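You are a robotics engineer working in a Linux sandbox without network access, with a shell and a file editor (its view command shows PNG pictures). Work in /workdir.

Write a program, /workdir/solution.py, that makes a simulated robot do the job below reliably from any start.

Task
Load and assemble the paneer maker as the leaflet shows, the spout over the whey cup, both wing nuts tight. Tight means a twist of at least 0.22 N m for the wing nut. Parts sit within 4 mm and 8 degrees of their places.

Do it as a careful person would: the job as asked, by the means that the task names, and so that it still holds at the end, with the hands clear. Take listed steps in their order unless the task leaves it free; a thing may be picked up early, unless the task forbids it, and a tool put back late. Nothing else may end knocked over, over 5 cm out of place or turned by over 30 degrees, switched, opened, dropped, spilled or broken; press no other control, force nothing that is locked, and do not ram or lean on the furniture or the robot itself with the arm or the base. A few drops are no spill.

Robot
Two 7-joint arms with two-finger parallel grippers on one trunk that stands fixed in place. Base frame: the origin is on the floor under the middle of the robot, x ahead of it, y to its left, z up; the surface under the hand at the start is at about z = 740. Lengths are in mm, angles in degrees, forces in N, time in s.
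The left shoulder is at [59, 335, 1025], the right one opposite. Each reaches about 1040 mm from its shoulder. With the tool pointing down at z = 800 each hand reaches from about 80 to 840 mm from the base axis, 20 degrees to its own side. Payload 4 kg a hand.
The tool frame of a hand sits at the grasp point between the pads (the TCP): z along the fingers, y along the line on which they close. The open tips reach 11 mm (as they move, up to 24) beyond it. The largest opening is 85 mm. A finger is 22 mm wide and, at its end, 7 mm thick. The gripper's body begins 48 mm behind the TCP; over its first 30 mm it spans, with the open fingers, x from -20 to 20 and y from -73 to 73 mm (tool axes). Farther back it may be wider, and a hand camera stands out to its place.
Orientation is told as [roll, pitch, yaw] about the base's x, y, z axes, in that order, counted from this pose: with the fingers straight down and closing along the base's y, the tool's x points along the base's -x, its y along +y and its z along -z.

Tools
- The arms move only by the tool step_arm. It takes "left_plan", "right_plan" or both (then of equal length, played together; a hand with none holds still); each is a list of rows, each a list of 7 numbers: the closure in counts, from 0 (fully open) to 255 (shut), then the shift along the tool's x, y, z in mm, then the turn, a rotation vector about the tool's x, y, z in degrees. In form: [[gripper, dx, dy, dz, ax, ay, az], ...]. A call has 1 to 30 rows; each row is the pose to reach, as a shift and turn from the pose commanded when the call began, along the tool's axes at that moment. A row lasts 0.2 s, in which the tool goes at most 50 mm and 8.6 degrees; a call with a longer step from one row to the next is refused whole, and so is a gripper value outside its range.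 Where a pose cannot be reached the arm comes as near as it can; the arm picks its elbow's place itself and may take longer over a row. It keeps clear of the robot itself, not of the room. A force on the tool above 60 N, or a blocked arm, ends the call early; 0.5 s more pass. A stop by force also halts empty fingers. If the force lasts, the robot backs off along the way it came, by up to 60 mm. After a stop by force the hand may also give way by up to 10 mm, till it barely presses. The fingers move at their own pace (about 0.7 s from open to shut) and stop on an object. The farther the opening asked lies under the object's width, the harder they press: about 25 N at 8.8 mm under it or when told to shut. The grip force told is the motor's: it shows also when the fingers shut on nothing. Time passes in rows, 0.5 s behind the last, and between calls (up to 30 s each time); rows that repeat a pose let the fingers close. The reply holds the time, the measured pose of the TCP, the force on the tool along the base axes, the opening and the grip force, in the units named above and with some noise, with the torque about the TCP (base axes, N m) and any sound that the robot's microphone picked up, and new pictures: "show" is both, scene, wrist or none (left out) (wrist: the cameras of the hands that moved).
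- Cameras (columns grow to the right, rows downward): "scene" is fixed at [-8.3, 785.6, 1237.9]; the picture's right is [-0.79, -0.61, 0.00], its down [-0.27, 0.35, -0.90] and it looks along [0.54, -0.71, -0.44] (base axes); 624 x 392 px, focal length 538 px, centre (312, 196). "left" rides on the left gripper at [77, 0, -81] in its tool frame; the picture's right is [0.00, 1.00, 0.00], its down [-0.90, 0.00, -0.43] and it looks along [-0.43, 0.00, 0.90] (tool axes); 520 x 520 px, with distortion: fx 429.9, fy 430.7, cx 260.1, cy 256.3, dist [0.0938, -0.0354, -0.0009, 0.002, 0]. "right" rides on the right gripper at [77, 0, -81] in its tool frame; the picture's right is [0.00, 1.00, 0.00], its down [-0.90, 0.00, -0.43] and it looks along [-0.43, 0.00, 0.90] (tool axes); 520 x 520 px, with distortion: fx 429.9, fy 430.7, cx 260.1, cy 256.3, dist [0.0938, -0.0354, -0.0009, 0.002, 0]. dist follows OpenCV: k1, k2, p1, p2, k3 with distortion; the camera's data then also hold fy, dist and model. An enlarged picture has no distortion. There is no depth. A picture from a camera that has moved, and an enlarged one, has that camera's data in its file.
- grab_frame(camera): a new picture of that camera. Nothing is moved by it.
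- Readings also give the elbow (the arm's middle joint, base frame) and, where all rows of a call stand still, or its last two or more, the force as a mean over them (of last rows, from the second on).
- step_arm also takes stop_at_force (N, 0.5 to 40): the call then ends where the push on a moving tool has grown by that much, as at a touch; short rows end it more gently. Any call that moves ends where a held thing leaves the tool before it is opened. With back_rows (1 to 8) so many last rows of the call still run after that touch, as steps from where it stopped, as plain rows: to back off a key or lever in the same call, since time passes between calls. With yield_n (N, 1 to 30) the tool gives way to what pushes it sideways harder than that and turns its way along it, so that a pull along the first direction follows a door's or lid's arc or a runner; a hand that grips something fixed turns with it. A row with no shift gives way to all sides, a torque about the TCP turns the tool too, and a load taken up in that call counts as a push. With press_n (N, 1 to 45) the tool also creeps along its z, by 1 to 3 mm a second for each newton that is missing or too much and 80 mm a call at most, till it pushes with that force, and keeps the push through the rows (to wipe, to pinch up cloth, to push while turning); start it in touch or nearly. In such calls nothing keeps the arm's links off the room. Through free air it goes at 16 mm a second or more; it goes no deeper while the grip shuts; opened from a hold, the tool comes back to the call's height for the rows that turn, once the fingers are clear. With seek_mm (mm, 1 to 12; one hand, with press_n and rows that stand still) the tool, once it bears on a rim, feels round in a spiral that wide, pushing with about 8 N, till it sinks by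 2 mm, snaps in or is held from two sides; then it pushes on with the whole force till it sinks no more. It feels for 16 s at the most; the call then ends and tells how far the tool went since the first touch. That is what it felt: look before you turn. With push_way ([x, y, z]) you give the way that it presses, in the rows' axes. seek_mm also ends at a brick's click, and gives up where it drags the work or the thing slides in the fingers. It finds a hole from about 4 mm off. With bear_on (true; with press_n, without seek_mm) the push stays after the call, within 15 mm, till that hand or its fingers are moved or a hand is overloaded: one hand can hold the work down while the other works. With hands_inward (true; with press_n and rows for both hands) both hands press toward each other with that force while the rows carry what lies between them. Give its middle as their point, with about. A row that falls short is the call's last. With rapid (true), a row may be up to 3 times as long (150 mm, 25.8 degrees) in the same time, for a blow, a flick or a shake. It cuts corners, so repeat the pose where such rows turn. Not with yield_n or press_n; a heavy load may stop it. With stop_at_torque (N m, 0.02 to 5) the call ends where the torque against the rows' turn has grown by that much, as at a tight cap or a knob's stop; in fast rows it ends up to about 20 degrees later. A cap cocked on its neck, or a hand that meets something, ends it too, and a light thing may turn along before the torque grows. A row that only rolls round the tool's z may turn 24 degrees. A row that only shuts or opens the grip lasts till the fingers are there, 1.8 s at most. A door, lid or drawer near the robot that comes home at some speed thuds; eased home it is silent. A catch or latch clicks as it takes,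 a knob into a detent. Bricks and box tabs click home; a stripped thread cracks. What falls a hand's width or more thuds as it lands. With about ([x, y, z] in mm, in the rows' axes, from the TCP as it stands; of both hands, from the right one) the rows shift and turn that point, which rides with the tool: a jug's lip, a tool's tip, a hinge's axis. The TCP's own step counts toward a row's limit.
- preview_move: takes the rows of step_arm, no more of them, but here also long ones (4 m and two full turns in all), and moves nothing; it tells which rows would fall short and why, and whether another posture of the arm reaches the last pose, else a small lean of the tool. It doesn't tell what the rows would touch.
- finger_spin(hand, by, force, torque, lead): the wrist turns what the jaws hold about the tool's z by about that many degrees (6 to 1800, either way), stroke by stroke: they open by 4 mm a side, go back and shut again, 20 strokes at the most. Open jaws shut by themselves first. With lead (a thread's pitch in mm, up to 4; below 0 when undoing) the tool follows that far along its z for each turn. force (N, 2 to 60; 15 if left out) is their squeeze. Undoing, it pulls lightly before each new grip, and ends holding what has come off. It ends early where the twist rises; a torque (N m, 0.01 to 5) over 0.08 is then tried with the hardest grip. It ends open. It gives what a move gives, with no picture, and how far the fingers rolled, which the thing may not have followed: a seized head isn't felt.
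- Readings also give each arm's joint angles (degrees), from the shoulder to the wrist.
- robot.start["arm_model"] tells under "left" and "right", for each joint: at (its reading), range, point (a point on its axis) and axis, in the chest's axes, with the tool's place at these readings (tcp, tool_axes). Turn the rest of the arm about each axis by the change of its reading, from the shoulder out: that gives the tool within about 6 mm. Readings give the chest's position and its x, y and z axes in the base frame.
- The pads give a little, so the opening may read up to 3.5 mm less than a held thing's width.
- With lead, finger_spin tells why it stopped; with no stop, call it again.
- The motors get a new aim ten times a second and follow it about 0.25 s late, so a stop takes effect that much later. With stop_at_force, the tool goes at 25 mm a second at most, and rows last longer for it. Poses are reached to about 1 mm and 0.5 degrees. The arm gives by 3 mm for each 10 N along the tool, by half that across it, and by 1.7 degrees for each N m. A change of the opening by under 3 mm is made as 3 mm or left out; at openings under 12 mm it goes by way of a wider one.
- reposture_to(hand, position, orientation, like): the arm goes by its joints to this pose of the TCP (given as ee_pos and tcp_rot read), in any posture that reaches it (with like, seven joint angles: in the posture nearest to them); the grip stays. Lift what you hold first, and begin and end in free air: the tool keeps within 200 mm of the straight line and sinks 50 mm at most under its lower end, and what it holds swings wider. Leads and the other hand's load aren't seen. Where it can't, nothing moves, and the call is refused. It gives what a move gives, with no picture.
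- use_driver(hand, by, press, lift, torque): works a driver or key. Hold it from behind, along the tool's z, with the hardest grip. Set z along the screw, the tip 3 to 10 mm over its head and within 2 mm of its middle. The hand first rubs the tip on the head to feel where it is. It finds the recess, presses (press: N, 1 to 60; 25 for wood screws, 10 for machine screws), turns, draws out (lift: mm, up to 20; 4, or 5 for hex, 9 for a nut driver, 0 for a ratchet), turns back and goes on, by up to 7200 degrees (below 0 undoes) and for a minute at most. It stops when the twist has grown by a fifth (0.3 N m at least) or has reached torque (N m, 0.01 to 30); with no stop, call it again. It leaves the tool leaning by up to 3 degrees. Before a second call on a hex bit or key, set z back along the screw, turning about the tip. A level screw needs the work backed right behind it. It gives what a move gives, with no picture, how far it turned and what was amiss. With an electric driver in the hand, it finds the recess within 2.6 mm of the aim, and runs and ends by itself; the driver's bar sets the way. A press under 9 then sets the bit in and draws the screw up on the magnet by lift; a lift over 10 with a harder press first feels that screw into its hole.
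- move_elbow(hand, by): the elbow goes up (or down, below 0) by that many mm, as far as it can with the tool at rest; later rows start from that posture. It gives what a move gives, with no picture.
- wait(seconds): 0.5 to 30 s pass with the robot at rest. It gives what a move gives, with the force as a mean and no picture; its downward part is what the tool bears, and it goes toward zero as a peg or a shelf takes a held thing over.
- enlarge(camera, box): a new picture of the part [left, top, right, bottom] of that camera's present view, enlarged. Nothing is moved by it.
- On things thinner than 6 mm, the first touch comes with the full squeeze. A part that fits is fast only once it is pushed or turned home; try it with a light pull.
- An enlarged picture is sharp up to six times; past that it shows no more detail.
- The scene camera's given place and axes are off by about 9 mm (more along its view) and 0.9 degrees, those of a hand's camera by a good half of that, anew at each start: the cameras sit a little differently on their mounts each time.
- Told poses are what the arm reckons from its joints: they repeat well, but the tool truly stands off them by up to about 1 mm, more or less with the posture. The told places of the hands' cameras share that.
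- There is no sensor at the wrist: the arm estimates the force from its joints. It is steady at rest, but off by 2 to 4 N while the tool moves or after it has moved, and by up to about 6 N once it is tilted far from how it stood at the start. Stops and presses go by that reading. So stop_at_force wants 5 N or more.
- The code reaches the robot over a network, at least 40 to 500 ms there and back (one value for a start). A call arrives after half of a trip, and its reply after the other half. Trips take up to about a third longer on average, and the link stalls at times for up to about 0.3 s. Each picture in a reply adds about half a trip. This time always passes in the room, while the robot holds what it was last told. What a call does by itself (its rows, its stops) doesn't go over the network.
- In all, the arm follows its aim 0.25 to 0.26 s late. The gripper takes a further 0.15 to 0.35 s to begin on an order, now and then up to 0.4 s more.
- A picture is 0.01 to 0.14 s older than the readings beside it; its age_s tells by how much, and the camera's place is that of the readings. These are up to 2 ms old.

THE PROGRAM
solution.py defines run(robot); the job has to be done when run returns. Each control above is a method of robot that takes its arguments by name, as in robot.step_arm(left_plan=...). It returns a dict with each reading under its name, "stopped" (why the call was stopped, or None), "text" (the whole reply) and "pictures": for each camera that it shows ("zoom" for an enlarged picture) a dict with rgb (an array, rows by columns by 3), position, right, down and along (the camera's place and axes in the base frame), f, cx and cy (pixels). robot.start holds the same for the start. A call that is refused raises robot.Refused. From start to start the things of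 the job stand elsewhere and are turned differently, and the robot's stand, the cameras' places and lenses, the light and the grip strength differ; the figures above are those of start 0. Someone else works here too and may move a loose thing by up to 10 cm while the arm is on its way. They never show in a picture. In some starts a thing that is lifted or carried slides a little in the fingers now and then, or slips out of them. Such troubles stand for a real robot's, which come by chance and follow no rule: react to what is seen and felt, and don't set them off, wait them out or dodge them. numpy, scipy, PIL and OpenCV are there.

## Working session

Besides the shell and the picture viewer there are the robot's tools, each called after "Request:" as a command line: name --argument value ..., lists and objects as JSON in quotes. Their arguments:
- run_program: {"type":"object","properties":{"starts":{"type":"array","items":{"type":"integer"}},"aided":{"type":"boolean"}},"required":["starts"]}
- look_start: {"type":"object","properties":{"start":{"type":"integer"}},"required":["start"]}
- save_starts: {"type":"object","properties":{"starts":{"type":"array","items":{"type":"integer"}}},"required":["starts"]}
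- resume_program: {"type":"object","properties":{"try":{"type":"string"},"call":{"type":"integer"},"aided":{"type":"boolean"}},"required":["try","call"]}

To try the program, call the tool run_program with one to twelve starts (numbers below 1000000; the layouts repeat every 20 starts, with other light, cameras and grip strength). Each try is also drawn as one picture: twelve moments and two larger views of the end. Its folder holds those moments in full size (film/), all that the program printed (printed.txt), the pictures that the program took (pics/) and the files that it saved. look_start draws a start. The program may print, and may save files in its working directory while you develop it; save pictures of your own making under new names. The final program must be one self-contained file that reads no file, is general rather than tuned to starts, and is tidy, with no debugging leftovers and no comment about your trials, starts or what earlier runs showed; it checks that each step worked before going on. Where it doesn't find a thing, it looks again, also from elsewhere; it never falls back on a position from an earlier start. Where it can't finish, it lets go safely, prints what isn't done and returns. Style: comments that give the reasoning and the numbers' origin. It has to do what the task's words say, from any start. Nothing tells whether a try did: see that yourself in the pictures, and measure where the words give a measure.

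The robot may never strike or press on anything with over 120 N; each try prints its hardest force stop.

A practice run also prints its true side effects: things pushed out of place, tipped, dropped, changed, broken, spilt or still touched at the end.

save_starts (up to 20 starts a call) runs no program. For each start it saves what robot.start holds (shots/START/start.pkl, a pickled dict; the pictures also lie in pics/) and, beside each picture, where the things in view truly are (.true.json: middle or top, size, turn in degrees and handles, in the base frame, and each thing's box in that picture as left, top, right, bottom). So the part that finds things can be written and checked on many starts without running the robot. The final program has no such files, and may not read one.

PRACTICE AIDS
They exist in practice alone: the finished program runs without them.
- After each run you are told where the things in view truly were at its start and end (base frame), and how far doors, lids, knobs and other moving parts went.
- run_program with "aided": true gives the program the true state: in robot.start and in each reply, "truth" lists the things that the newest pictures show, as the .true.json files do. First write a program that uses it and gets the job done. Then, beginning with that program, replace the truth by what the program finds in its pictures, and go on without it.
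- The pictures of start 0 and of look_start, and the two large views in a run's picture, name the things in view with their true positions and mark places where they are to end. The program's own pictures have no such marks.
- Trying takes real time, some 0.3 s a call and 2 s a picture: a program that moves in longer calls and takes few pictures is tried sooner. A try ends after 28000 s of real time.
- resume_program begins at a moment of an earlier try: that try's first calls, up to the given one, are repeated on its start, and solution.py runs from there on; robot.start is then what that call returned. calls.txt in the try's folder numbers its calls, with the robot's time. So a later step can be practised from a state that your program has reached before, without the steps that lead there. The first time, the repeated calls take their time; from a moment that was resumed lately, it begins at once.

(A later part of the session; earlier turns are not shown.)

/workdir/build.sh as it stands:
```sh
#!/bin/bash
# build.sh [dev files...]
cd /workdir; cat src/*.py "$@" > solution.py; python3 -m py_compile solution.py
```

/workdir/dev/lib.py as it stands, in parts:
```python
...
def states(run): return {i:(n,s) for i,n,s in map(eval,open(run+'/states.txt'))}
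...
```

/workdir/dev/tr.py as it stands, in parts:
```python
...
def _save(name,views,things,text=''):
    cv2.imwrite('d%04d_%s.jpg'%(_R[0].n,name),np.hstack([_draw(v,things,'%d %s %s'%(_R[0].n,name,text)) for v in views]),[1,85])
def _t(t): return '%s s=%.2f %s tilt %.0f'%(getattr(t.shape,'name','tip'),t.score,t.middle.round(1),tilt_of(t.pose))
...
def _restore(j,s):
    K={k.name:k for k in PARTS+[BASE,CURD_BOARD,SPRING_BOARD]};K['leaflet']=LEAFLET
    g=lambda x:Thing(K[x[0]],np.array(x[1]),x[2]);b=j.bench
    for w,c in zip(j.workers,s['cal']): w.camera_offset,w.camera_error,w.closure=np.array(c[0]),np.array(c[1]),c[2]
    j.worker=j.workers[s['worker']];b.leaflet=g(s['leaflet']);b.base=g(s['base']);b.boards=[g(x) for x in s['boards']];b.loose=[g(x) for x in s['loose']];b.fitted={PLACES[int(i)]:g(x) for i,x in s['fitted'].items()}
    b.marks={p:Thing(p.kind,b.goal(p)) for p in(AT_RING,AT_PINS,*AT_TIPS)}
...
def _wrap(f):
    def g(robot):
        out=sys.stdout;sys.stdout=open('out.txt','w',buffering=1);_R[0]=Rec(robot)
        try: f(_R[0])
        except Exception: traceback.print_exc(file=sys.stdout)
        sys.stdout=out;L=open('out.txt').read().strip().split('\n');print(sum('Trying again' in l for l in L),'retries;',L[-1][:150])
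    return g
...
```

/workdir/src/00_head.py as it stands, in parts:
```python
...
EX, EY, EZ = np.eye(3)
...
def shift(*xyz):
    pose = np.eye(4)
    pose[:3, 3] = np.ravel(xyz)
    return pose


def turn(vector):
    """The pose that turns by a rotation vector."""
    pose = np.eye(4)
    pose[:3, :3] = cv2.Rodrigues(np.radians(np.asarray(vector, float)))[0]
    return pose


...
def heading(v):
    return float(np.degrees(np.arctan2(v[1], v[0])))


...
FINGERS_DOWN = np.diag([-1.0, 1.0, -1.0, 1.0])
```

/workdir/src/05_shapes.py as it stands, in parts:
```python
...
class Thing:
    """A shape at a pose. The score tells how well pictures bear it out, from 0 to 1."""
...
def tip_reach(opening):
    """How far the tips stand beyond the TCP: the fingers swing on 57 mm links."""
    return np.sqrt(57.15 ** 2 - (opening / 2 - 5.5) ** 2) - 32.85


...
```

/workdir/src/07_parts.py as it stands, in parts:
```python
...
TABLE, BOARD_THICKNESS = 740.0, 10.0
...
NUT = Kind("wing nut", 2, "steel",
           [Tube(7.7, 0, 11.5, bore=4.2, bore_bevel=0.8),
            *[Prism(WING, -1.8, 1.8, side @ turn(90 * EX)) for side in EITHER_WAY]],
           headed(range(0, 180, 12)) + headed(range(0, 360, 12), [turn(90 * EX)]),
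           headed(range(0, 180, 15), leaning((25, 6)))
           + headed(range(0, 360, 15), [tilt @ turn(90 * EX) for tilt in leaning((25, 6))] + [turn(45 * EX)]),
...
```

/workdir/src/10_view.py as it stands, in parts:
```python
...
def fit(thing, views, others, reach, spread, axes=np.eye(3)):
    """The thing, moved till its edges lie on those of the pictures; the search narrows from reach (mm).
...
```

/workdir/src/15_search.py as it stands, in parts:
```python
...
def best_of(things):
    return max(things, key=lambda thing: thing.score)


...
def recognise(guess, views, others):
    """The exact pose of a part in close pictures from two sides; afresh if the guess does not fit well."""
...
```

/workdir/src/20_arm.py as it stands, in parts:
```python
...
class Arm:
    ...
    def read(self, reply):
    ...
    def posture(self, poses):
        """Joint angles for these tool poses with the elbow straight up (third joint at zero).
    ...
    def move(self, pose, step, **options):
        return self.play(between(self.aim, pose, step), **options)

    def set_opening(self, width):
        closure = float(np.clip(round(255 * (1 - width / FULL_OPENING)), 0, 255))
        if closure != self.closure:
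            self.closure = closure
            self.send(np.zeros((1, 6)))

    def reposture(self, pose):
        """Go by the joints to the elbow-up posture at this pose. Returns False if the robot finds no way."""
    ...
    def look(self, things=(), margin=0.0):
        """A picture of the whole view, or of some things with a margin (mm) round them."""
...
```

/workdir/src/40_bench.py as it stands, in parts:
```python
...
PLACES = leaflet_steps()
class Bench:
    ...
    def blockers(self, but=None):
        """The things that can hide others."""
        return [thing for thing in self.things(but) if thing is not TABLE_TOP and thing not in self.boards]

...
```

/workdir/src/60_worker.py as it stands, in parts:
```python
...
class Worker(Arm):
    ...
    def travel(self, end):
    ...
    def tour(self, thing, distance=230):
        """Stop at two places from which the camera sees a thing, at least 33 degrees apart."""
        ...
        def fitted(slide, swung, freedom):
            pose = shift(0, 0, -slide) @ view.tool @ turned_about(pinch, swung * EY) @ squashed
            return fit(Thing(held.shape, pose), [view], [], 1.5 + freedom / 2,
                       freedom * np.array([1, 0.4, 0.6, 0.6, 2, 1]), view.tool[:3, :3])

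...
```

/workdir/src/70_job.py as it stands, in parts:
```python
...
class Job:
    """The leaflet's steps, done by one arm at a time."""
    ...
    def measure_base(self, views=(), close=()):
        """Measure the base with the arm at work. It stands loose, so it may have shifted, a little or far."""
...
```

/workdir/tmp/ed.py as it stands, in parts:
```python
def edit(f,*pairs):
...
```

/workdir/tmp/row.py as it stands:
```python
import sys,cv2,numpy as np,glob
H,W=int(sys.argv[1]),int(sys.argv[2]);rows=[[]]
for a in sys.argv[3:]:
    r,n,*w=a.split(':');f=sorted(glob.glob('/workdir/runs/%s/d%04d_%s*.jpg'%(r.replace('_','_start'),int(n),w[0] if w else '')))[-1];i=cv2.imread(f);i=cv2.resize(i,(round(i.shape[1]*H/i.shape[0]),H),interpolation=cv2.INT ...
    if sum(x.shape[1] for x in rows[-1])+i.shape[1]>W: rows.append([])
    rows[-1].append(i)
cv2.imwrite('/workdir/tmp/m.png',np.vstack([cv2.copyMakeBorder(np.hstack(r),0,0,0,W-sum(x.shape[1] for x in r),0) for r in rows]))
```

```bash
cd /workdir && tail -25 runs/022_start3/out.txt | cut -c1-170; tail -3 runs/022_start3/calls.txt | cut -c1-200; cat dev/x3.py; grep -l finger_spin runs/*/calls_full.txt; grep -h finger_spin runs/*/calls_full.txt | cut -c1-420 | head -8
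```

```text
[480 t876 c73] examine wing nut s=0.49 [ 564.  -423.6  756.1] tilt 90 moved [ 0.52  3.21 -0.74] gap -1.7
[480 t876 c73] plan right cost 12.1 direct H [-6.72  0.   20.66] lean 75 tilts 15 75 sweep 3.0
[483 t882 c73] pregrasp s=0.57 [ 0.31  0.08 -0.01] q [   4.   37.   27.  109.  -47.   31. -107.]
[485 t887 c73] grip left 0.0 w 26.4 g 19.0 miss [ 1.56 -0.78  8.45] F [ 0.3  1.6 14.7]
Trying again: the jaws closed to 26 mm, which is not the wing nut.
[493 t904 c74] examine wing nut s=0.48 [ 564.5 -418.3  756.3] tilt 90 moved [0.48 5.38 0.22] gap -1.6
[493 t904 c75] plan right cost 12.7 direct H [-14.2   -0.    16.98] lean 90 tilts 2 90 sweep 6.0
[497 t917 c75] pregrasp s=0.59 [-0.07  0.19 -0.  ] q [  16.   46.   42.   95.  -35.   52. -123.]
[499 t922 c75] grip left 0.0 w 39.3 g 26.1 miss [-0.33 -0.2   0.01] F [-0.7 -0.6  1.3]
[503 t933 c75] hold wing nut s=0.61 d [0.3  0.13 0.2 ] r [-0.07 -0.23  0.14]
[503 t933 c75] goal s= 0.67 d(tool) [1.6  0.39 0.14] q [-38.  70. -45.  82. -50.  70. 130.]
[505 t937 c75] lower (0, 0) left 0.0 of 8.0 miss [-0.23 -0.07  0.95] F [ 3.  -1.8  2.2] 
[514 t948 c76] base right s=0.47 [564.58 -76.76 740.  ] moved [0.27 0.24 0.  ] -0.13
[514 t948 c76] inspect wing nut s=0.58 off [-0.36  0.08 -2.33] turned 0.2
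[514 t948 c76] step ===== 16 wing nut
[518 t954 c77] examine wing nut s=0.54 [ 457.4 -331.1  748.4] tilt 1 moved [-0.49 -0.09  0.4 ] gap -1.6
[518 t954 c77] plan right cost 0.3 direct H [-0.   -0.   28.68] lean 0 tilts 1 0 sweep 6.0
[521 t959 c77] pregrasp s=0.58 [-0.23  0.25 -0.  ] q [  5.  32.   6. 114.  -4.  34.   5.]
[523 t964 c77] grip left 0.0 w 39.6 g 27.9 miss [-0.14 -0.32 -0.04] F [0.5 0.3 0.3]
[526 t970 c77] hold wing nut s=0.61 d [-0.5   0.04  0.24] r [ 0.1  -0.41 -0.24]
[526 t970 c77] goal s= 0.64 d(tool) [-0.26  0.53  0.04] q [32. 45. -4. 47.  3. 88.  1.]
[528 t974 c77] lower (0, 0) left 0.0 of 8.0 miss [ 0.2  -0.17  0.58] F [ 1.8  0.5 -0.2] 
[537 t982 c78] base right s=0.57 [564.52 -76.67 740.  ] moved [-0.1  -0.04  0.  ] 0.06
[537 t982 c78] inspect wing nut s=0.60 off [-0.02 -0.23 -2.  ] turned 0.5
[537 t982 c78] step ===== 17 None
536 982.0 s enlarge
537 982.1 s enlarge
538 986.0 s step_arm
def _x(robot):
    j=Job(robot);A=j.workers[1]
    for w in j.workers:
        w.move(shift(0,0,1120-w.pose[2,3])@w.pose,40);w.reposture(w.parking)
    rng=np.random.default_rng(1)
    for X in([480,-250,930],[640,-30,1030]):
        aim=shift(X)@turn(150*EZ)@FINGERS_DOWN;A.reposture(shift(0,0,50)@aim);A.reposture(aim)
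        def go(d,n,**k):
            nonlocal aim
            new=shift(d)@aim;S=inverse(aim)@np.array([shift(np.array(d)*(i+1)/n)@aim for i in range(n)]);A.send(np.hstack([S[:,:3,3],0*S[:,:3,3]]),**k);aim=new
            e=[(A.pose-aim)[:3,3]]
            for m in(1,3,10): A.send(np.zeros((m,6)));e.append((A.pose-aim)[:3,3])
            print(np.round(d,1),*[x.round(1) for x in e],turn_vector(A.pose@inverse(aim)).round(1),A.force,A.joints[2])
        go([0,0,0],1)
        for d in([40,0,0],[-40,0,0],[0,40,0],[0,-40,0],[0,0,40],[0,0,-40],[0,0,40]): go(d,4)
        for i in range(4): go([0,0,-10],6,stop_at_force=7)
        for d in([.5,0,0],[.5,0,0],[-.5,0,0],[-.5,0,0],[0,.5,0],[0,.5,0],[0,-.5,0],[0,-.5,0],[0,0,-2],[0,0,-2]): go(d,1)
run=_wrap(_x)
runs/012_start0/calls_full.txt
runs/013_start0/calls_full.txt
## 27 finger_spin {'hand': 'right', 'by': 360, 'lead': 1.25, 'force': 15, 'torque': 0.3} => t: 147.0 | ee_pos: [384.2, 22.2, 887.3] | tcp_rot: [5.7, 14.5, -129.1] | wrist_force: [0.0, 2.0, 2.2] | mean force: [0.05, 1.93, 2.2] | ft_torque: [-0.3, 0.06, -0.02] | gripper_width: 0.0 | gripper_force: 17.8 | joint angles: [96.6, 41.5, 71.6, 111.3, 126.3, -48.2, -130.3] | fingers rolled: 0.0 | strokes: 0 | stopped: the jaws
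## 29 finger_spin {'hand': 'right', 'by': 1800, 'lead': 1.25, 'force': 15, 'torque': 0.3} => t: 150.4 | ee_pos: [384.2, 22.2, 887.3] | tcp_rot: [5.7, 14.5, -129.1] | wrist_force: [0.1, 1.9, 2.2] | mean force: [0.04, 1.92, 2.21] | ft_torque: [-0.29, 0.07, -0.03] | gripper_width: 0.0 | gripper_force: 17.9 | joint angles: [96.6, 41.5, 71.6, 111.3, 126.3, -48.2, -130.3] | fingers rolled: 0.0 | strokes: 0 | stopped: the j
## 31 finger_spin {'hand': 'right', 'by': 1800, 'lead': 1.25, 'force': 15, 'torque': 0.3} => t: 153.6 | ee_pos: [384.2, 22.3, 887.3] | tcp_rot: [5.7, 14.5, -129.1] | wrist_force: [0.0, 1.9, 2.3] | mean force: [0.06, 1.92, 2.22] | ft_torque: [-0.29, 0.03, -0.01] | gripper_width: 0.0 | gripper_force: 17.0 | joint angles: [96.6, 41.5, 71.6, 111.3, 126.3, -48.2, -130.3] | fingers rolled: 0.0 | strokes: 0 | stopped: the j
## 33 finger_spin {'hand': 'right', 'by': 1800, 'lead': 1.25, 'force': 15, 'torque': 0.3} => t: 157.1 | ee_pos: [384.2, 22.2, 887.3] | tcp_rot: [5.7, 14.5, -129.1] | wrist_force: [0.1, 1.9, 2.2] | mean force: [0.08, 1.91, 2.21] | ft_torque: [-0.28, 0.06, -0.02] | gripper_width: 0.0 | gripper_force: 17.7 | joint angles: [96.6, 41.5, 71.6, 111.3, 126.3, -48.2, -130.3] | fingers rolled: 0.0 | strokes: 0 | stopped: the j
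## 35 finger_spin {'hand': 'right', 'by': 1800, 'lead': 1.25, 'force': 15, 'torque': 0.3} => t: 160.3 | ee_pos: [384.2, 22.2, 887.3] | tcp_rot: [5.7, 14.5, -129.1] | wrist_force: [0.1, 1.9, 2.2] | mean force: [0.11, 1.88, 2.21] | ft_torque: [-0.27, 0.06, -0.03] | gripper_width: 0.0 | gripper_force: 17.7 | joint angles: [96.6, 41.5, 71.6, 111.3, 126.3, -48.2, -130.3] | fingers rolled: 0.0 | strokes: 0 | stopped: the j
## 28 finger_spin {'hand': 'right', 'by': 360, 'lead': 1.25, 'force': 15, 'torque': 0.3} => t: 178.5 | ee_pos: [384.1, 20.8, 971.0] | tcp_rot: [0.4, -0.6, 60.2] | wrist_force: [0.8, -0.5, 1.0] | mean force: [0.76, 0.04, 1.11] | ft_torque: [0.06, 0.17, 0.08] | gripper_width: 58.5 | gripper_force: 0.0 | joint angles: [71.4, 29.0, 38.4, 87.8, -19.4, 69.5, -149.6] | fingers rolled: 360.0 | strokes: 3
## 30 finger_spin {'hand': 'right', 'by': 1800, 'lead': 1.25, 'force': 15, 'torque': 0.3} => t: 243.7 | ee_pos: [384.4, 21.3, 969.6] | tcp_rot: [0.5, -0.7, 19.9] | wrist_force: [-0.3, 1.0, 2.6] | mean force: [-0.44, 0.52, 2.86] | ft_torque: [-0.25, -0.14, 0.05] | gripper_width: 58.5 | gripper_force: 0.0 | joint angles: [85.5, 37.6, 66.2, 88.7, -35.6, 76.1, -175.5] | fingers rolled: 760.0 | strokes: 5
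## 32 finger_spin {'hand': 'right', 'by': 1800, 'lead': 1.25, 'force': 15, 'torque': 0.3} => t: 307.9 | ee_pos: [382.5, 20.4, 967.7] | tcp_rot: [0.0, -0.8, 19.6] | wrist_force: [1.5, 0.6, 1.1] | mean force: [1.55, 0.64, 1.08] | ft_torque: [-0.01, 0.33, 0.04] | gripper_width: 58.8 | gripper_force: 0.0 | joint angles: [86.5, 38.2, 67.4, 89.1, -35.9, 76.2, -175.6] | fingers rolled: 720.0 | strokes: 5
```

```bash
cd /workdir && python3 - <<'E'
S=[eval(l) for l in open('runs/022_start3/states.txt')][-1][2]
open('dev/s22.py','w').write('_S='+repr(S)+'\n')
E
cat > dev/x5.py <<'E'
def _x(robot):
    j=Job(robot);_restore(j,_S);b=j.bench;A=j.worker
    j.measure_base()
    place=PLACES[15];nut=b.fitted[place]
    views=[A.look([nut],10) for _ in A.tour(nut)]
    nut=recognise(nut,views,b.blockers(nut));print(_t(nut),nut.pose[:3,3]-b.base.pose[:3,3])
    at=nut.pose[:3,3].copy();z0=at[2];h=heading(nut.pose[:,0])
    def fork(h): return shift(*at[:2],TABLE+194+11.5+tip_reach(22))@turn(h*EZ)@FINGERS_DOWN
    c=[h+180*k for k in range(-2,3)];q=[A.posture(fork(a))[0,6] for a in c];print(c,q)
    h=min(zip(c,q),key=lambda p:abs(p[1]+110))[0]
    A.set_opening(50);A.travel(shift(0,0,40)@fork(h));A.move(fork(h),8);print('q',A.joints,A.force,A.torque)
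    cl=lambda w:round(255*(1-w/85.2))
    def see():
        nonlocal nut
        v=A.look([nut],14)
        s=best_of(fit(Thing(NUT,shift(0,0,dz)@nut.pose@turn(a*EZ)),[v],[],2,(.5,.5,2,.5,.5,10)) for a in(0,-15,15) for dz in (0,-1))
        _save('nut',[v],[s]);print('   nut s=%.2f'%s.score,s.pose[:3,3]-[*at[:2],TABLE],'h %.0f'%heading(s.pose[:,0]));nut=s
    see()
    for k in range(22):
        if nut.pose[2,3]-TABLE>195.3:
            rows=[[cl(22),0,0,0,0,0,0]]+[[cl(22),0,0,0,0,0,218*i/10] for i in range(1,11)]+[[cl(22),0,0,0,0,0,218]]+[[cl(50),0,0,0,0,0,218*i/10] for i in range(10,-1,-1)]
            r=A.read(robot.step_arm(right_plan=rows,stop_at_torque=0.15));print(k,'t',robot.t,A.stopped,A.force,A.torque,A.joints[[2,6]],A.opening)
            if A.stopped: break
        else:
            robot.step_arm(right_plan=[[cl(22),0,0,0,0,0,0]]);tot=0
            for i in range(18):
                A.read(robot.step_arm(right_plan=[[cl(22),0,0,0,0,0,218/18*f] for f in(.5,1,1,1)]));tot+=218/18;print(robot.n,'  slow',round(tot),A.stopped,A.force,A.torque,A.opening)
                if A.torque[2]>0.4 or A.torque[2]<-0.4: break
            else:
                A.read(robot.step_arm(right_plan=[[cl(50),0,0,0,0,0,-218*i/10] for i in range(0,11)]));see();continue
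            _save('nut',[A.look()],[b.base]);break
        see()
    A.read(robot.step_arm(right_plan=[[cl(50),0,0,0,0,0,0]]));print(A.force,A.torque);A.closure=cl(50);A.aim=A.pose;_save('nut',[A.look()],[b.base])
    A.move(shift(0,0,40)@A.pose,10);j.measure_base()
run=_wrap(_x)
E
./build.sh dev/rec.py dev/tr.py dev/s22.py dev/x5.py
```

```text
Traceback (most recent call last):
  File "<stdin>", line 1, in <module>
  File "<string>", line 1, in <module>
NameError: name 'np' is not defined
cat: dev/s22.py: No such file or directory
```

Request:
resume_program --try "022_start3" --call 537 --aided true

```text
start 3: the program ran to its end; ended at 982 s after 0 calls; force stops 0; side effects: none; picture: runs/023_start3/film.png
truly, at the start (base frame, mm): paneer maker base middle [562.0, -78.0, 846.0], turned -75.0 degrees; drip dish middle [698.0, 312.0, 758.0], turned -9.0 degrees; whey cup middle [553.0, -334.0, 762.0], turned 123.0 degrees; drain disc middle [479.0, 109.0, 753.0], turned -138.0 degrees; cake of curd middle [556.0, 335.0, 758.0], turned 175.0 degrees; drain disc middle [486.0, 202.0, 754.0], turned -45.0 degrees; cake of curd middle [462.0, 337.0, 754.0], turned -29.0 degrees; cheese hoop middle [731.0, 141.0, 781.0], turned -9.0 degrees; follower middle [567.0, 129.0, 768.0], turned 90.0 degrees; press bar middle [712.0, -360.0, 757.0], turned -90.0 degrees; spring seat middle [555.0, -276.0, 754.0], turned 162.0 degrees; press spring middle [468.0, -374.0, 755.0], turned 5.0 degrees; thick washer middle [631.0, -305.0, 752.0], turned 29.0 degrees; press spring middle [460.0, -440.0, 755.0], turned 101.0 degrees; wing nut middle [457.0, -331.0, 750.0], turned 91.0 degrees; wing nut middle [563.0, -429.0, 758.0], turned -73.0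 degrees
truly, at the end (base frame, mm): paneer maker base middle [563.0, -76.0, 846.0], turned -76.0 degrees; drip dish middle [578.0, -74.0, 798.0], turned -76.0 degrees; whey cup middle [508.0, -90.0, 774.0], turned 140.0 degrees; drain disc middle [589.0, -71.0, 822.0], turned 17.0 degrees; cake of curd middle [589.0, -72.0, 810.0], turned -138.0 degrees; drain disc middle [589.0, -71.0, 798.0], turned -47.0 degrees; cake of curd middle [589.0, -72.0, 834.0], turned -145.0 degrees; cheese hoop middle [589.0, -71.0, 825.0], turned -34.0 degrees; follower middle [590.0, -72.0, 860.0], turned 75.0 degrees; press bar middle [588.0, -71.0, 886.0], turned 104.0 degrees; spring seat middle [607.0, -148.0, 897.0], turned 179.0 degrees; press spring middle [569.0, 7.0, 916.0], turned 60.0 degrees; spring seat middle [569.0, 7.0, 897.0], turned -116.0 degrees; press spring middle [607.0, -149.0, 916.0], turned 117.0 degrees; thick washer middle [569.0, 7.0, 933.0], turned -166.0 degrees; wing nut middle [569.0, 7.0, 953.0], turned 126.0 degrees
0 retries; NameError: name '_S' is not defined. Did you mean: '_R'?
```

```bash
cd /workdir && cat > tmp/mkstate.sh <<'E'
#!/bin/bash
# mkstate.sh run step -> dev/st.py
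grep "^($2, " runs/$1/states.txt | tail -1 | sed 's/^/_S=/; s/$/[2]/' > dev/st.py; grep "^($2, " runs/$1/states.txt | tail -1 | cut -c1-12
E
chmod +x tmp/mkstate.sh; tmp/mkstate.sh 022_start3 17; ./build.sh dev/rec.py dev/tr.py dev/st.py dev/x5.py
```

```text
(17, 537, {'
```

Request:
resume_program --try "022_start3" --call 537 --aided true

```text
start 3: the program ran to its end; ended at 1012 s after 21 calls; force stops 0; side effects: none; picture: runs/024_start3/film.png
truly, at the start (base frame, mm): paneer maker base middle [562.0, -78.0, 846.0], turned -75.0 degrees; drip dish middle [698.0, 312.0, 758.0], turned -9.0 degrees; whey cup middle [553.0, -334.0, 762.0], turned 123.0 degrees; drain disc middle [479.0, 109.0, 753.0], turned -138.0 degrees; cake of curd middle [556.0, 335.0, 758.0], turned 175.0 degrees; drain disc middle [486.0, 202.0, 754.0], turned -45.0 degrees; cake of curd middle [462.0, 337.0, 754.0], turned -29.0 degrees; cheese hoop middle [731.0, 141.0, 781.0], turned -9.0 degrees; follower middle [567.0, 129.0, 768.0], turned 90.0 degrees; press bar middle [712.0, -360.0, 757.0], turned -90.0 degrees; spring seat middle [555.0, -276.0, 754.0], turned 162.0 degrees; press spring middle [468.0, -374.0, 755.0], turned 5.0 degrees; thick washer middle [631.0, -305.0, 752.0], turned 29.0 degrees; press spring middle [460.0, -440.0, 755.0], turned 101.0 degrees; wing nut middle [457.0, -331.0, 750.0], turned 91.0 degrees; wing nut middle [563.0, -429.0, 758.0], turned -73.0 degrees
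truly, at the end (base frame, mm): paneer maker base middle [563.0, -76.0, 846.0], turned -76.0 degrees; drip dish middle [578.0, -74.0, 798.0], turned -76.0 degrees; whey cup middle [508.0, -90.0, 774.0], turned 140.0 degrees; cheese hoop middle [589.0, -71.0, 825.0], turned -34.0 degrees; follower middle [590.0, -72.0, 860.0], turned 75.0 degrees; press bar middle [588.0, -71.0, 886.0], turned 104.0 degrees; spring seat middle [607.0, -148.0, 897.0], turned 179.0 degrees; press spring middle [569.0, 7.0, 916.0], turned 60.0 degrees; thick washer middle [607.0, -149.0, 933.0], turned 46.0 degrees; spring seat middle [569.0, 7.0, 897.0], turned -116.0 degrees; press spring middle [607.0, -149.0, 916.0], turned 117.0 degrees; thick washer middle [569.0, 7.0, 933.0], turned -166.0 degrees; wing nut middle [569.0, 7.0, 953.0], turned 126.0 degrees; wing nut middle [607.0, -148.0, 953.0], turned -166.0 degrees; spring board middle [617.0, -360.0, 751.0], turned -90.0 degrees
0 retries; [21 t1011 c2] base right s=0.47 [564.28 -76.91 740.  ] moved [-0.02  0.63 -0.  ] 0.23
```

```bash
cd /workdir && cat runs/024_start3/out.txt | cut -c1-250; grep torque\' runs/024_start3/calls_full.txt | cut -c1-900; ls runs/024_start3/*.jpg
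```

```text
[4 t988 c1] base right s=0.46 [563.67 -77.08 740.  ] moved [ 0.2  -0.92  0.  ] -0.18
wing nut s=0.66 [ 607.1 -148.6  952.1] tilt 0 [ 43.54 -71.46 202.22]
[-346.13954503513634, -166.13954503513636, 13.860454964863646, 193.86045496486364, 373.86045496486366] [np.float64(175.51323764556264), np.float64(-4.4867623544373965), np.float64(175.51323764556264), np.float64(-4.486762354437385), np.float64(175.51
q [15.8 40.3 -4.9 62.2  3.2 78.  -6.2] [ 2.3 -0.3  1.7] [-0.11  0.2  -0.03]
   nut s=0.59 [ -0.11   0.21 201.25] h 13
0 t 1002.0 stopped in row 3 (right hand): the torque grew by the amount asked; the commanded pose is now the measured one [1.5 0.4 0.3] [-0.2   0.24 -0.07] [ 11.8 -20.4] 22.4
[1.5 0.8 0.2] [-0.26  0.24 -0.05]
[21 t1011 c2] base right s=0.47 [564.28 -76.91 740.  ] moved [-0.02  0.63 -0.  ] 0.23
## 13 step_arm {'right_plan': (23, [105, 0, 0, 0, 0, 0, 0.0]), 'stop_at_torque': 0.15} => t: 1002.0 | ee_pos: [607.3, -148.1, 970.0] | tcp_rot: [0.0, -0.1, 172.8] | wrist_force: [1.5, 0.4, 0.3] | ft_torque: [-0.2, 0.24, -0.07] | gripper_width: 22.4 | gripper_force: 0.0 | joint angles: [23.9, 40.0, 11.8, 62.8, -7.8, 78.0, -20.4] | stopped in row 3 (right hand): the torque grew by the amount asked; the commanded pose is now the measured one
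runs/024_start3/d0004_base.jpg
runs/024_start3/d0012_nut.jpg
runs/024_start3/d0015_nut.jpg
runs/024_start3/d0021_base.jpg
```

```bash
cd /workdir && cat > dev/x6.py <<'E'
def _x(robot):
    j=Job(robot);A=j.workers[1]
    for w in j.workers:
        w.move(shift(0,0,1120-w.pose[2,3])@w.pose,40);w.reposture(w.parking)
    aim=shift(607,-148,1000)@turn(250*EZ)@FINGERS_DOWN
    for sp in(24,8,2):
      for T in(.08,.15,.22,.3):
        A.reposture(aim);t0=A.torque[2];n=min(30,int(216/sp))
        A.read(robot.step_arm(right_plan=[[0,0,0,0,0,0,sp*i] for i in range(1,n+1)],stop_at_torque=T));print(sp,T,t0,A.torque[2],(A.stopped or '')[:18],A.joints[[2,6]],robot.t)
    A.reposture(aim)
    for sp in(20,20,20,3,3,3,1,1,1,-20,-20,-3,-3,-1,-1,20,3,1):
        A.read(robot.step_arm(right_plan=[[0,0,0,0,0,0,sp*i] for i in(1,2)]));a=[A.torque[2]]
        for i in range(2): A.read(robot.wait(seconds=0.5));a.append(A.torque[2])
        print(sp,*a,A.joints[[2,6]])
run=_wrap(_x)
E
./build.sh dev/rec.py dev/tr.py dev/x6.py
```

```text
(no output)
```

Request:
run_program --starts '[3,5]' --aided true

```text
start 3: the program ran to its end; ended at 203 s after 83 calls; force stops 0; side effects: none; picture: runs/025_start3/film.png
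truly, at the start (base frame, mm): paneer maker base middle [562.0, -78.0, 846.0], turned -75.0 degrees; drip dish middle [698.0, 312.0, 758.0], turned -9.0 degrees; whey cup middle [553.0, -334.0, 762.0], turned 123.0 degrees; drain disc middle [479.0, 109.0, 753.0], turned -138.0 degrees; cake of curd middle [556.0, 335.0, 758.0], turned 175.0 degrees; drain disc middle [486.0, 202.0, 754.0], turned -45.0 degrees; cake of curd middle [462.0, 337.0, 754.0], turned -29.0 degrees; cheese hoop middle [731.0, 141.0, 781.0], turned -9.0 degrees; follower middle [567.0, 129.0, 768.0], turned 90.0 degrees; press bar middle [712.0, -360.0, 757.0], turned -90.0 degrees; spring seat middle [555.0, -276.0, 754.0], turned 162.0 degrees; press spring middle [468.0, -374.0, 755.0], turned 5.0 degrees; thick washer middle [631.0, -305.0, 752.0], turned 29.0 degrees; press spring middle [460.0, -440.0, 755.0], turned 101.0 degrees; wing nut middle [457.0, -331.0, 750.0], turned 91.0 degrees; wing nut middle [563.0, -429.0, 758.0], turned -73.0 degrees
truly, at the end (base frame, mm): paneer maker base middle [562.0, -78.0, 846.0], turned -75.0 degrees; drip dish middle [698.0, 312.0, 758.0], turned -9.0 degrees; whey cup middle [553.0, -334.0, 762.0], turned 123.0 degrees; drain disc middle [479.0, 109.0, 753.0], turned -138.0 degrees; cake of curd middle [556.0, 335.0, 758.0], turned 175.0 degrees; drain disc middle [486.0, 202.0, 754.0], turned -45.0 degrees; cake of curd middle [462.0, 337.0, 754.0], turned -29.0 degrees; cheese hoop middle [731.0, 141.0, 781.0], turned -9.0 degrees; follower middle [567.0, 129.0, 768.0], turned 90.0 degrees; press bar middle [712.0, -360.0, 757.0], turned -90.0 degrees; spring seat middle [555.0, -276.0, 754.0], turned 162.0 degrees; press spring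 middle [468.0, -374.0, 755.0], turned 5.0 degrees; thick washer middle [631.0, -305.0, 752.0], turned 29.0 degrees; press spring middle [460.0, -440.0, 755.0], turned 101.0 degrees; wing nut middle [457.0, -331.0, 750.0], turned 91.0 degrees; wing nut middle [563.0, -429.0, 758.0], turned -73.0 degrees
0 retries; 1 -0.02 -0.02 -0.01 [ 42.8 -27.1]

start 5: the program ran to its end; ended at 206 s after 83 calls; force stops 0; side effects: none; picture: runs/025_start5/film.png
truly, at the start (base frame, mm): paneer maker base middle [525.0, -13.0, 846.0], turned -82.0 degrees; drip dish middle [663.0, 349.0, 757.0], turned -84.0 degrees; whey cup middle [489.0, -401.0, 762.0], turned 140.0 degrees; drain disc middle [674.0, 247.0, 750.0], turned 151.0 degrees; cake of curd middle [420.0, 389.0, 758.0], turned -33.0 degrees; drain disc middle [545.0, 413.0, 750.0], turned 128.0 degrees; cake of curd middle [497.0, 268.0, 758.0], turned -90.0 degrees; cheese hoop middle [592.0, 184.0, 781.0], turned 93.0 degrees; follower middle [360.0, 169.0, 764.0], turned 79.0 degrees; press bar middle [612.0, -254.0, 757.0], turned -76.0 degrees; spring seat middle [662.0, -384.0, 751.0], turned -138.0 degrees; press spring middle [457.0, -350.0, 765.0], turned -4.0 degrees; thick washer middle [474.0, -242.0, 752.0], turned 111.0 degrees; spring seat middle [577.0, -399.0, 754.0], turned -38.0 degrees; press spring middle [544.0, -290.0, 765.0], turned 141.0 degrees; thick washer middle [517.0, -226.0, 752.0], turned -13.0 degrees
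truly, at the end (base frame, mm): paneer maker base middle [525.0, -13.0, 846.0], turned -82.0 degrees; drip dish middle [663.0, 349.0, 757.0], turned -84.0 degrees; whey cup middle [489.0, -401.0, 762.0], turned 140.0 degrees; drain disc middle [674.0, 247.0, 750.0], turned 151.0 degrees; cake of curd middle [420.0, 389.0, 758.0], turned -33.0 degrees; drain disc middle [545.0, 413.0, 750.0], turned 128.0 degrees; cake of curd middle [497.0, 268.0, 758.0], turned -90.0 degrees; cheese hoop middle [592.0, 184.0, 781.0], turned 93.0 degrees; follower middle [360.0, 169.0, 764.0], turned 79.0 degrees; press bar middle [612.0, -254.0, 757.0], turned -76.0 degrees; press spring middle [457.0, -350.0, 765.0], turned -4.0 degrees; thick washer middle [474.0, -242.0, 752.0], turned 111.0 degrees; spring seat middle [577.0, -399.0, 754.0], turned -38.0 degrees; press spring middle [544.0, -290.0, 765.0], turned 141.0 degrees; thick washer middle [517.0, -226.0, 752.0], turned -13.0 degrees; wing nut middle [378.0, -385.0, 758.0], turned -107.0 degrees
0 retries; 1 0.32 0.34 0.34 [ 42.8 -27.2]
```

```bash
cd /workdir && paste runs/025_start3/out.txt runs/025_start5/out.txt | cut -c1-170
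```

```text
24 0.08 -0.07 0.07 stopped in row 3 ( [17.9  2.2] 21.2	24 0.08 0.2 0.09 stopped in row 3 ( [15.9 10.2] 20.9
24 0.15 0.09 -0.03  [  66.  -138.4] 28.5	24 0.15 0.38 0.2  [  65.9 -138.4] 27.9
24 0.22 -0.09 0.06 stopped in row 9 ( [  56.8 -129.4] 43.7	24 0.22 0.16 0.27 stopped in row 6 ( [ 31.5 -51.2] 41.0
24 0.3 -0.2 0.05 stopped in row 2 ( [12.2 25.5] 54.9	24 0.3 0.22 0.18  [  65.8 -138.4] 51.0
8 0.08 0.04 -0.02 stopped in row 14  [ 21.3 -37.3] 60.3	8 0.08 0.07 0.28 stopped in row 2 ( [ 1.5 47.3] 62.4
8 0.15 0.12 0.02  [  47.2 -145.8] 71.5	8 0.15 0.28 0.25  [  47.  -145.5] 70.0
8 0.22 0.04 -0.27  [  46.5 -146.1] 88.2	8 0.22 0.14 0.09  [  46.5 -146.1] 87.8
8 0.3 -0.21 0.0 stopped in row 8 ( [10.4  1.3] 101.0	8 0.3 0.05 0.24  [  46.2 -146.1] 106.5
2 0.08 -0.02 0.06 stopped in row 27  [10.2  6.4] 111.3	2 0.08 0.09 0.28 stopped in row 4 ( [-0.5 46.1] 118.6
2 0.15 0.11 0.12  [13.1 -3. ] 121.0	2 0.15 0.26 0.3  [13.  -3.1] 126.2
2 0.22 0.02 -0.01  [11.6 -3.4] 131.1	2 0.22 0.11 0.37 stopped in row 17  [ 5.5 22.7] 134.1
2 0.3 0.03 -0.15  [12.  -3.3] 141.2	2 0.3 0.24 0.25  [12.8 -3.4] 142.9
20 0.14 0.13 0.13 [30.  23.7]	20 0.14 0.15 0.14 [29.9 23.8]
20 -0.07 -0.09 -0.08 [59.6 -4.6]	20 0.19 0.19 0.19 [59.2 -4.5]
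20 0.05 0.05 0.04 [ 68.7 -41. ]	20 0.06 0.05 0.02 [ 69.3 -40.7]
3 -0.03 -0.03 -0.03 [ 69.5 -46.6]	3 0.16 0.18 0.19 [ 70.1 -46.3]
3 0.02 0.0 0.0 [ 70.2 -52.3]	3 0.06 0.06 0.05 [ 70.9 -51.8]
3 0.0 0.0 0.0 [ 72.4 -57.8]	3 0.24 0.25 0.26 [ 71.7 -58.1]
1 -0.03 -0.02 -0.03 [ 72.6 -59.5]	1 0.23 0.26 0.25 [ 71.9 -59.8]
1 -0.02 -0.02 -0.03 [ 72.9 -61.3]	1 0.29 0.27 0.29 [ 72.2 -61.9]
1 -0.03 -0.02 -0.04 [ 73.2 -63.5]	1 0.26 0.25 0.25 [ 72.4 -63.7]
-20 -0.04 -0.05 -0.05 [ 45.4 -34.2]	-20 0.29 0.25 0.28 [ 45.4 -34.3]
-20 -0.09 -0.09 -0.09 [15.1 -6.3]	-20 0.17 0.12 0.14 [14.9 -6.4]
-3 -0.08 -0.09 -0.09 [13.7 -0.7]	-3 0.13 0.13 0.12 [13.5 -1.1]
-3 -0.13 -0.13 -0.12 [12.3  4.4]	-3 0.14 0.16 0.14 [12.1  4.2]
-1 -0.01 0.0 0.01 [11.8  6.5]	-1 0.21 0.22 0.22 [11.6  6.2]
-1 -0.04 -0.04 -0.04 [11.3  8.2]	-1 0.23 0.24 0.23 [11.2  7.9]
20 -0.11 -0.1 -0.11 [ 41.3 -19.7]	20 0.11 0.17 0.16 [ 41.4 -19.8]
3 -0.07 -0.02 -0.03 [ 42.5 -25.4]	3 0.29 0.26 0.27 [ 42.5 -25.3]
1 -0.02 -0.02 -0.01 [ 42.8 -27.1]	1 0.32 0.34 0.34 [ 42.8 -27.2]
```

```bash
cd /workdir && python3 - <<'E'
import sys;sys.path.insert(0,'tmp');from ed import edit
edit('dev/x5.py',"abs(p[1]+110)","abs(p[1]-110)","    A.set_opening(50);","    h-=25\n    A.set_opening(50);",
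 "stop_at_torque=0.15","stop_at_torque=0.7","A.torque[2]>0.4 or A.torque[2]<-0.4","abs(A.torque[2])>0.7 or robot.n>170",
 "for a in(0,-15,15)","for a in(0,-15,15,-30,30)","range(22)","range(18)")
E
./build.sh dev/rec.py dev/tr.py dev/st.py dev/x5.py
```

```text
(no output)
```

Request:
resume_program --try "022_start3" --call 537 --aided true

```text
start 3: the program ran to its end; ended at 1184 s after 92 calls; force stops 0; side effects: none; picture: runs/026_start3/film.png
truly, at the start (base frame, mm): paneer maker base middle [562.0, -78.0, 846.0], turned -75.0 degrees; drip dish middle [698.0, 312.0, 758.0], turned -9.0 degrees; whey cup middle [553.0, -334.0, 762.0], turned 123.0 degrees; drain disc middle [479.0, 109.0, 753.0], turned -138.0 degrees; cake of curd middle [556.0, 335.0, 758.0], turned 175.0 degrees; drain disc middle [486.0, 202.0, 754.0], turned -45.0 degrees; cake of curd middle [462.0, 337.0, 754.0], turned -29.0 degrees; cheese hoop middle [731.0, 141.0, 781.0], turned -9.0 degrees; follower middle [567.0, 129.0, 768.0], turned 90.0 degrees; press bar middle [712.0, -360.0, 757.0], turned -90.0 degrees; spring seat middle [555.0, -276.0, 754.0], turned 162.0 degrees; press spring middle [468.0, -374.0, 755.0], turned 5.0 degrees; thick washer middle [631.0, -305.0, 752.0], turned 29.0 degrees; press spring middle [460.0, -440.0, 755.0], turned 101.0 degrees; wing nut middle [457.0, -331.0, 750.0], turned 91.0 degrees; wing nut middle [563.0, -429.0, 758.0], turned -73.0 degrees
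truly, at the end (base frame, mm): paneer maker base middle [564.0, -76.0, 846.0], turned -77.0 degrees; drip dish middle [578.0, -74.0, 798.0], turned -76.0 degrees; whey cup middle [508.0, -90.0, 774.0], turned 140.0 degrees; cheese hoop middle [589.0, -72.0, 825.0], turned -34.0 degrees; follower middle [590.0, -72.0, 860.0], turned 74.0 degrees; press bar middle [588.0, -71.0, 886.0], turned 103.0 degrees; spring seat middle [607.0, -148.0, 897.0], turned 178.0 degrees; press spring middle [570.0, 7.0, 916.0], turned 60.0 degrees; thick washer middle [606.0, -149.0, 933.0], turned 45.0 degrees; spring seat middle [569.0, 7.0, 897.0], turned -117.0 degrees; press spring middle [606.0, -149.0, 916.0], turned 116.0 degrees; thick washer middle [569.0, 7.0, 933.0], turned -167.0 degrees; wing nut middle [569.0, 7.0, 953.0], turned 125.0 degrees; wing nut middle [607.0, -148.0, 946.0], turned 152.0 degrees; spring board middle [617.0, -360.0, 751.0], turned -90.0 degrees
0 retries; [92 t1184 c4] mark s=0.71 moved [ 0.37 -0.24 -0.63] at [  0.31 -57.7   19.37]
```

```bash
cd /workdir && cat runs/026_start3/out.txt | sed -E 's/ +/ /g; s/None//' | cut -c1-110; grep -i -o "sound[^|]*" runs/026_start3/calls_full.txt | sort | uniq -c
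```

```text
[4 t988 c1] base right s=0.45 [563.72 -77.1 740. ] moved [ 0.23 -0.87 0. ] -0.17
wing nut s=0.67 [ 607.1 -148.6 951.9] tilt 0 [ 43.37 -71.48 202.05]
[-346.13604031395835, -166.13604031395835, 13.863959686041662, 193.86395968604165, 373.86395968604165] [np.flo
q [ 2. 44.4 -35.9 61.9 24.6 80.4 135.3] [ 2.5 -0.9 0. ] [0.32 0.41 0.02]
 nut s=0.62 [ 0.1 0.69 201.55] h 14
0 t 1013.8  [ 2.4 0.3 -0.7] [0.09 0.3 0.05] [-64. 123.4] 50.8
 nut s=0.65 [ 0.03 0.68 200.87] h -10
1 t 1022.6  [1. 1.4 0.6] [-0.26 0.13 -0.03] [-62.4 124.1] 50.0
 nut s=0.65 [ -0.05 0.67 200.25] h -11
2 t 1031.3  [ 0.5 0.9 -0.5] [-0.12 -0.03 0.11] [-64. 123.2] 50.3
 nut s=0.66 [ 0.01 0.55 199.89] h -11
3 t 1039.9  [1.9 0.5 0. ] [ 0.01 0.18 -0.01] [-67.8 121.9] 49.6
 nut s=0.66 [ 0.1 0.81 199.18] h -11
4 t 1048.6  [ 2.3 -0.6 1.4] [0.03 0.4 0.09] [-64. 123.3] 50.0
 nut s=0.65 [ 0.16 0.66 198.63] h -11
5 t 1057.2  [ 1.7 0.4 -1.4] [ 0.04 0.35 -0.04] [-67.8 121.9] 50.3
 nut s=0.66 [ 0.29 0.82 197.82] h -10
6 t 1065.9  [ 2. 0.3 -0.7] [ 0.03 0.17 -0.03] [-64.1 123.4] 49.6
 nut s=0.62 [ 0.25 0.62 197.32] h -10
7 t 1074.4  [ 0.1 -0.2 -1.8] [-0.13 0.07 -0.16] [-67.8 122.1] 50.0
 nut s=0.60 [ 0.26 0.71 196.05] h -11
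8 t 1084.3  [1.9 0. 0.8] [0.03 0.24 0.02] [-63.9 123.5] 50.3
 nut s=0.58 [ 0.23 0.94 195.58] h -10
9 t 1092.8  [ 1.8 -0.5 -0.5] [ 0.07 0.24 -0.15] [-65.8 123. ] 49.6
 nut s=0.54 [ 0.12 0.66 194.98] h -10
35 slow 12  [ 1.4 -0.2 1.5] [-0.05 0.14 0.06] 21.6
36 slow 24  [ 0.5 -1.6 -0.4] [ 0.14 -0.13 -0.1 ] 21.6
37 slow 36  [ 2. -0.5 0.7] [-0.01 0.29 -0.19] 21.6
38 slow 48  [1.4 0.5 1.1] [-0.06 0.2 -0.1 ] 21.9
39 slow 61  [ 0.2 -1.2 0.5] [ 0.13 0.1 -0.18] 21.9
40 slow 73  [-0.8 0.4 0.2] [-0.06 0. -0.14] 21.9
41 slow 85  [ 1.8 0.2 -0.2] [-0.06 0.41 -0.07] 21.9
42 slow 97  [ 2.2 -0.9 1.1] [-0.13 0.39 -0.14] 21.9
43 slow 109  [ 1.7 -0.8 -0.1] [-0.03 0.33 -0.06] 21.9
44 slow 121  [ 0.7 -0.2 -0.7] [-0.09 0.04 -0.06] 21.9
45 slow 133  [ 0.7 -1.1 -0.1] [0.06 0.16 0.06] 21.9
46 slow 145  [0.1 0.3 0.5] [0.07 0.26 0.08] 21.9
47 slow 157  [-0.3 -1.1 0.4] [ 0.2 -0.02 0.12] 21.9
48 slow 170  [ 0.8 -0.1 1.7] [ 0.12 0.18 -0.01] 21.9
49 slow 182  [1.6 2.4 0.4] [-0.26 0.32 -0.03] 21.9
50 slow 194  [1.3 1.3 1.2] [-0.2 0.17 0.02] 21.9
51 slow 206  [ 0.8 2.1 -0.7] [0.08 0.4 0.05] 21.9
52 slow 218  [2.1 2. 0.2] [0.02 0.36 0.12] 21.9
 nut s=0.55 [ 0.01 0.85 194.72] h -11
56 slow 12  [ 3.3 -0.1 -0.1] [0.11 0.45 0.01] 21.9
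57 slow 24  [0.8 1. 0. ] [-0.25 0.06 0. ] 21.9
58 slow 36  [ 2.3 0.7 -0.2] [-0.05 0.19 0.04] 21.9
59 slow 48  [-0.8 1.7 1.1] [ 0.06 -0.19 0.11] 21.9
60 slow 61  [1.5 1.4 0.2] [-0.2 0.13 0.01] 22.4
61 slow 73  [0. 0.6 1.5] [-0.1 -0.26 -0.12] 22.4
62 slow 85  [ 0.2 -0.4 -0.2] [ 0.01 -0.1 -0.04] 22.4
63 slow 97  [ 1.5 0.1 -0.7] [-0.06 0.16 0.04] 21.9
64 slow 109  [ 0.6 0.1 -0.2] [-0.02 0.06 -0.08] 22.4
65 slow 121  [-0.2 -0.2 1.4] [-0.14 -0.14 -0.01] 22.4
66 slow 133  [-1.8 0.4 1.1] [-0.22 0.11 -0.01] 21.9
67 slow 145  [2. 0.6 1.2] [-0.13 0.32 0.11] 22.4
68 slow 157  [-1. 2.1 0.3] [-0.08 0.05 0.03] 22.4
69 slow 170  [-0.5 1.7 0.3] [ 0.02 -0.13 0.05] 22.4
70 slow 182  [1.2 2. 1.1] [-0.03 0.37 0.18] 22.4
71 slow 194  [-1.3 3.2 1.8] [-0.04 0.16 0.25] 23.1
72 slow 206  [ 1. 0.6 -1.1] [-0.16 0.2 -0.07] 30.8
73 slow 218  [ 1.9 -0.9 -0.9] [ 0.07 0.28 -0.02] 21.6
 nut s=0.56 [ -0.04 0.85 194.13] h -12
77 slow 12  [ 1.1 -0.4 1.1] [ 0.03 0.05 -0.13] 21.6
78 slow 24  [ 2.4 -2.1 -1. ] [0.3 0.33 0.15] 21.6
79 slow 36  [ 1.2 0. -0.2] [-0.14 0.09 0.07] 21.6
80 slow 48  [-0.4 1.6 1.3] [-0.08 0.22 0.61] 24.5
81 slow 61  [-1.3 1.4 2.3] [0.16 0.26 0.97] 24.5
[ 0.1 -1.4 1. ] [0.15 0.11 0.21]
[92 t1184 c4] base right s=0.37 [564.43 -76.05 740. ] moved [-0.84 0.88 -0. ] -0.32
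[92 t1184 c4] mark s=0.71 moved [ 0.37 -0.24 -0.63] at [ 0.31 -57.7 19.37]
```

```bash
cd /workdir && grep -E "^## (7[0-4]|79|8[0-3]) " runs/026_start3/calls_full.txt | sed -E 's/.*=> //; s/joint angles[^|]*//' | cut -c1-330; ls runs/026_start3/*.jpg | tail -8; python3 tmp/row.py 330 1330 026_3:33 026_3:54 026_3:75 026_3:82 026_3:84
```

```text
t: 1146.5 | ee_pos: [606.9, -148.3, 969.2] | tcp_rot: [-0.2, -0.1, 167.2] | wrist_force: [1.2, 2.0, 1.1] | mean force: [1.19, 2.11, 1.07] | ft_torque: [-0.03, 0.37, 0.18] | gripper_width: 22.4 | gripper_force: 1.1 | 
t: 1147.9 | ee_pos: [606.7, -148.3, 969.1] | tcp_rot: [-0.2, -0.1, 155.2] | wrist_force: [-1.3, 3.2, 1.8] | mean force: [-1.24, 3.05, 1.76] | ft_torque: [-0.04, 0.16, 0.25] | gripper_width: 23.1 | gripper_force: 1.8 | 
t: 1149.8 | ee_pos: [607.8, -149.1, 970.2] | tcp_rot: [-0.1, 0.1, 143.0] | wrist_force: [1.0, 0.6, -1.1] | mean force: [1.31, 1.63, -0.64] | ft_torque: [-0.16, 0.2, -0.07] | gripper_width: 30.8 | gripper_force: 0.0 | 
t: 1151.7 | ee_pos: [606.8, -148.6, 969.3] | tcp_rot: [-0.2, 0.0, 131.1] | wrist_force: [1.9, -0.9, -0.9] | mean force: [1.36, -0.88, 0.03] | ft_torque: [0.07, 0.28, -0.02] | gripper_width: 21.6 | gripper_force: 0.1 | 
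t: 1156.4 | ee_pos: [607.6, -149.4, 969.8] | tcp_rot: [0.3, -0.1, -11.0] | wrist_force: [1.1, 0.6, -0.9] | ft_torque: [-0.14, 0.14, -0.17] | gripper_width: 49.6 | gripper_force: 0.1 | 
t: 1162.2 | ee_pos: [607.0, -149.0, 969.6] | tcp_rot: [0.1, 0.0, -47.4] | wrist_force: [1.2, 0.0, -0.2] | mean force: [1.44, 0.32, -0.37] | ft_torque: [-0.14, 0.09, 0.07] | gripper_width: 21.6 | gripper_force: 0.0 | 
t: 1164.2 | ee_pos: [606.9, -148.3, 969.3] | tcp_rot: [0.1, 0.2, -58.8] | wrist_force: [-0.4, 1.6, 1.3] | mean force: [0.73, 1.28, 0.62] | ft_torque: [-0.08, 0.22, 0.61] | gripper_width: 24.5 | gripper_force: 16.5 | 
t: 1165.6 | ee_pos: [606.7, -148.5, 969.3] | tcp_rot: [0.0, 0.0, -70.5] | wrist_force: [-1.3, 1.4, 2.3] | mean force: [-1.39, 1.27, 2.39] | ft_torque: [0.16, 0.26, 0.97] | gripper_width: 24.5 | gripper_force: 16.3 | 
1.03 times; it has an f, cx and cy of its own
t: 1167.1 | ee_pos: [607.2, -148.7, 969.8] | tcp_rot: [0.1, 0.0, -71.6] | wrist_force: [0.1, -1.4, 1.0] | mean force: [-0.5, -0.21, 1.5] | ft_torque: [0.15, 0.11, 0.21] | gripper_width: 50.3 | gripper_force: 0.0 | 
runs/026_start3/d0029_nut.jpg
runs/026_start3/d0031_nut.jpg
runs/026_start3/d0033_nut.jpg
runs/026_start3/d0054_nut.jpg
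runs/026_start3/d0075_nut.jpg
runs/026_start3/d0082_nut.jpg
runs/026_start3/d0084_nut.jpg
runs/026_start3/d0092_base.jpg
```

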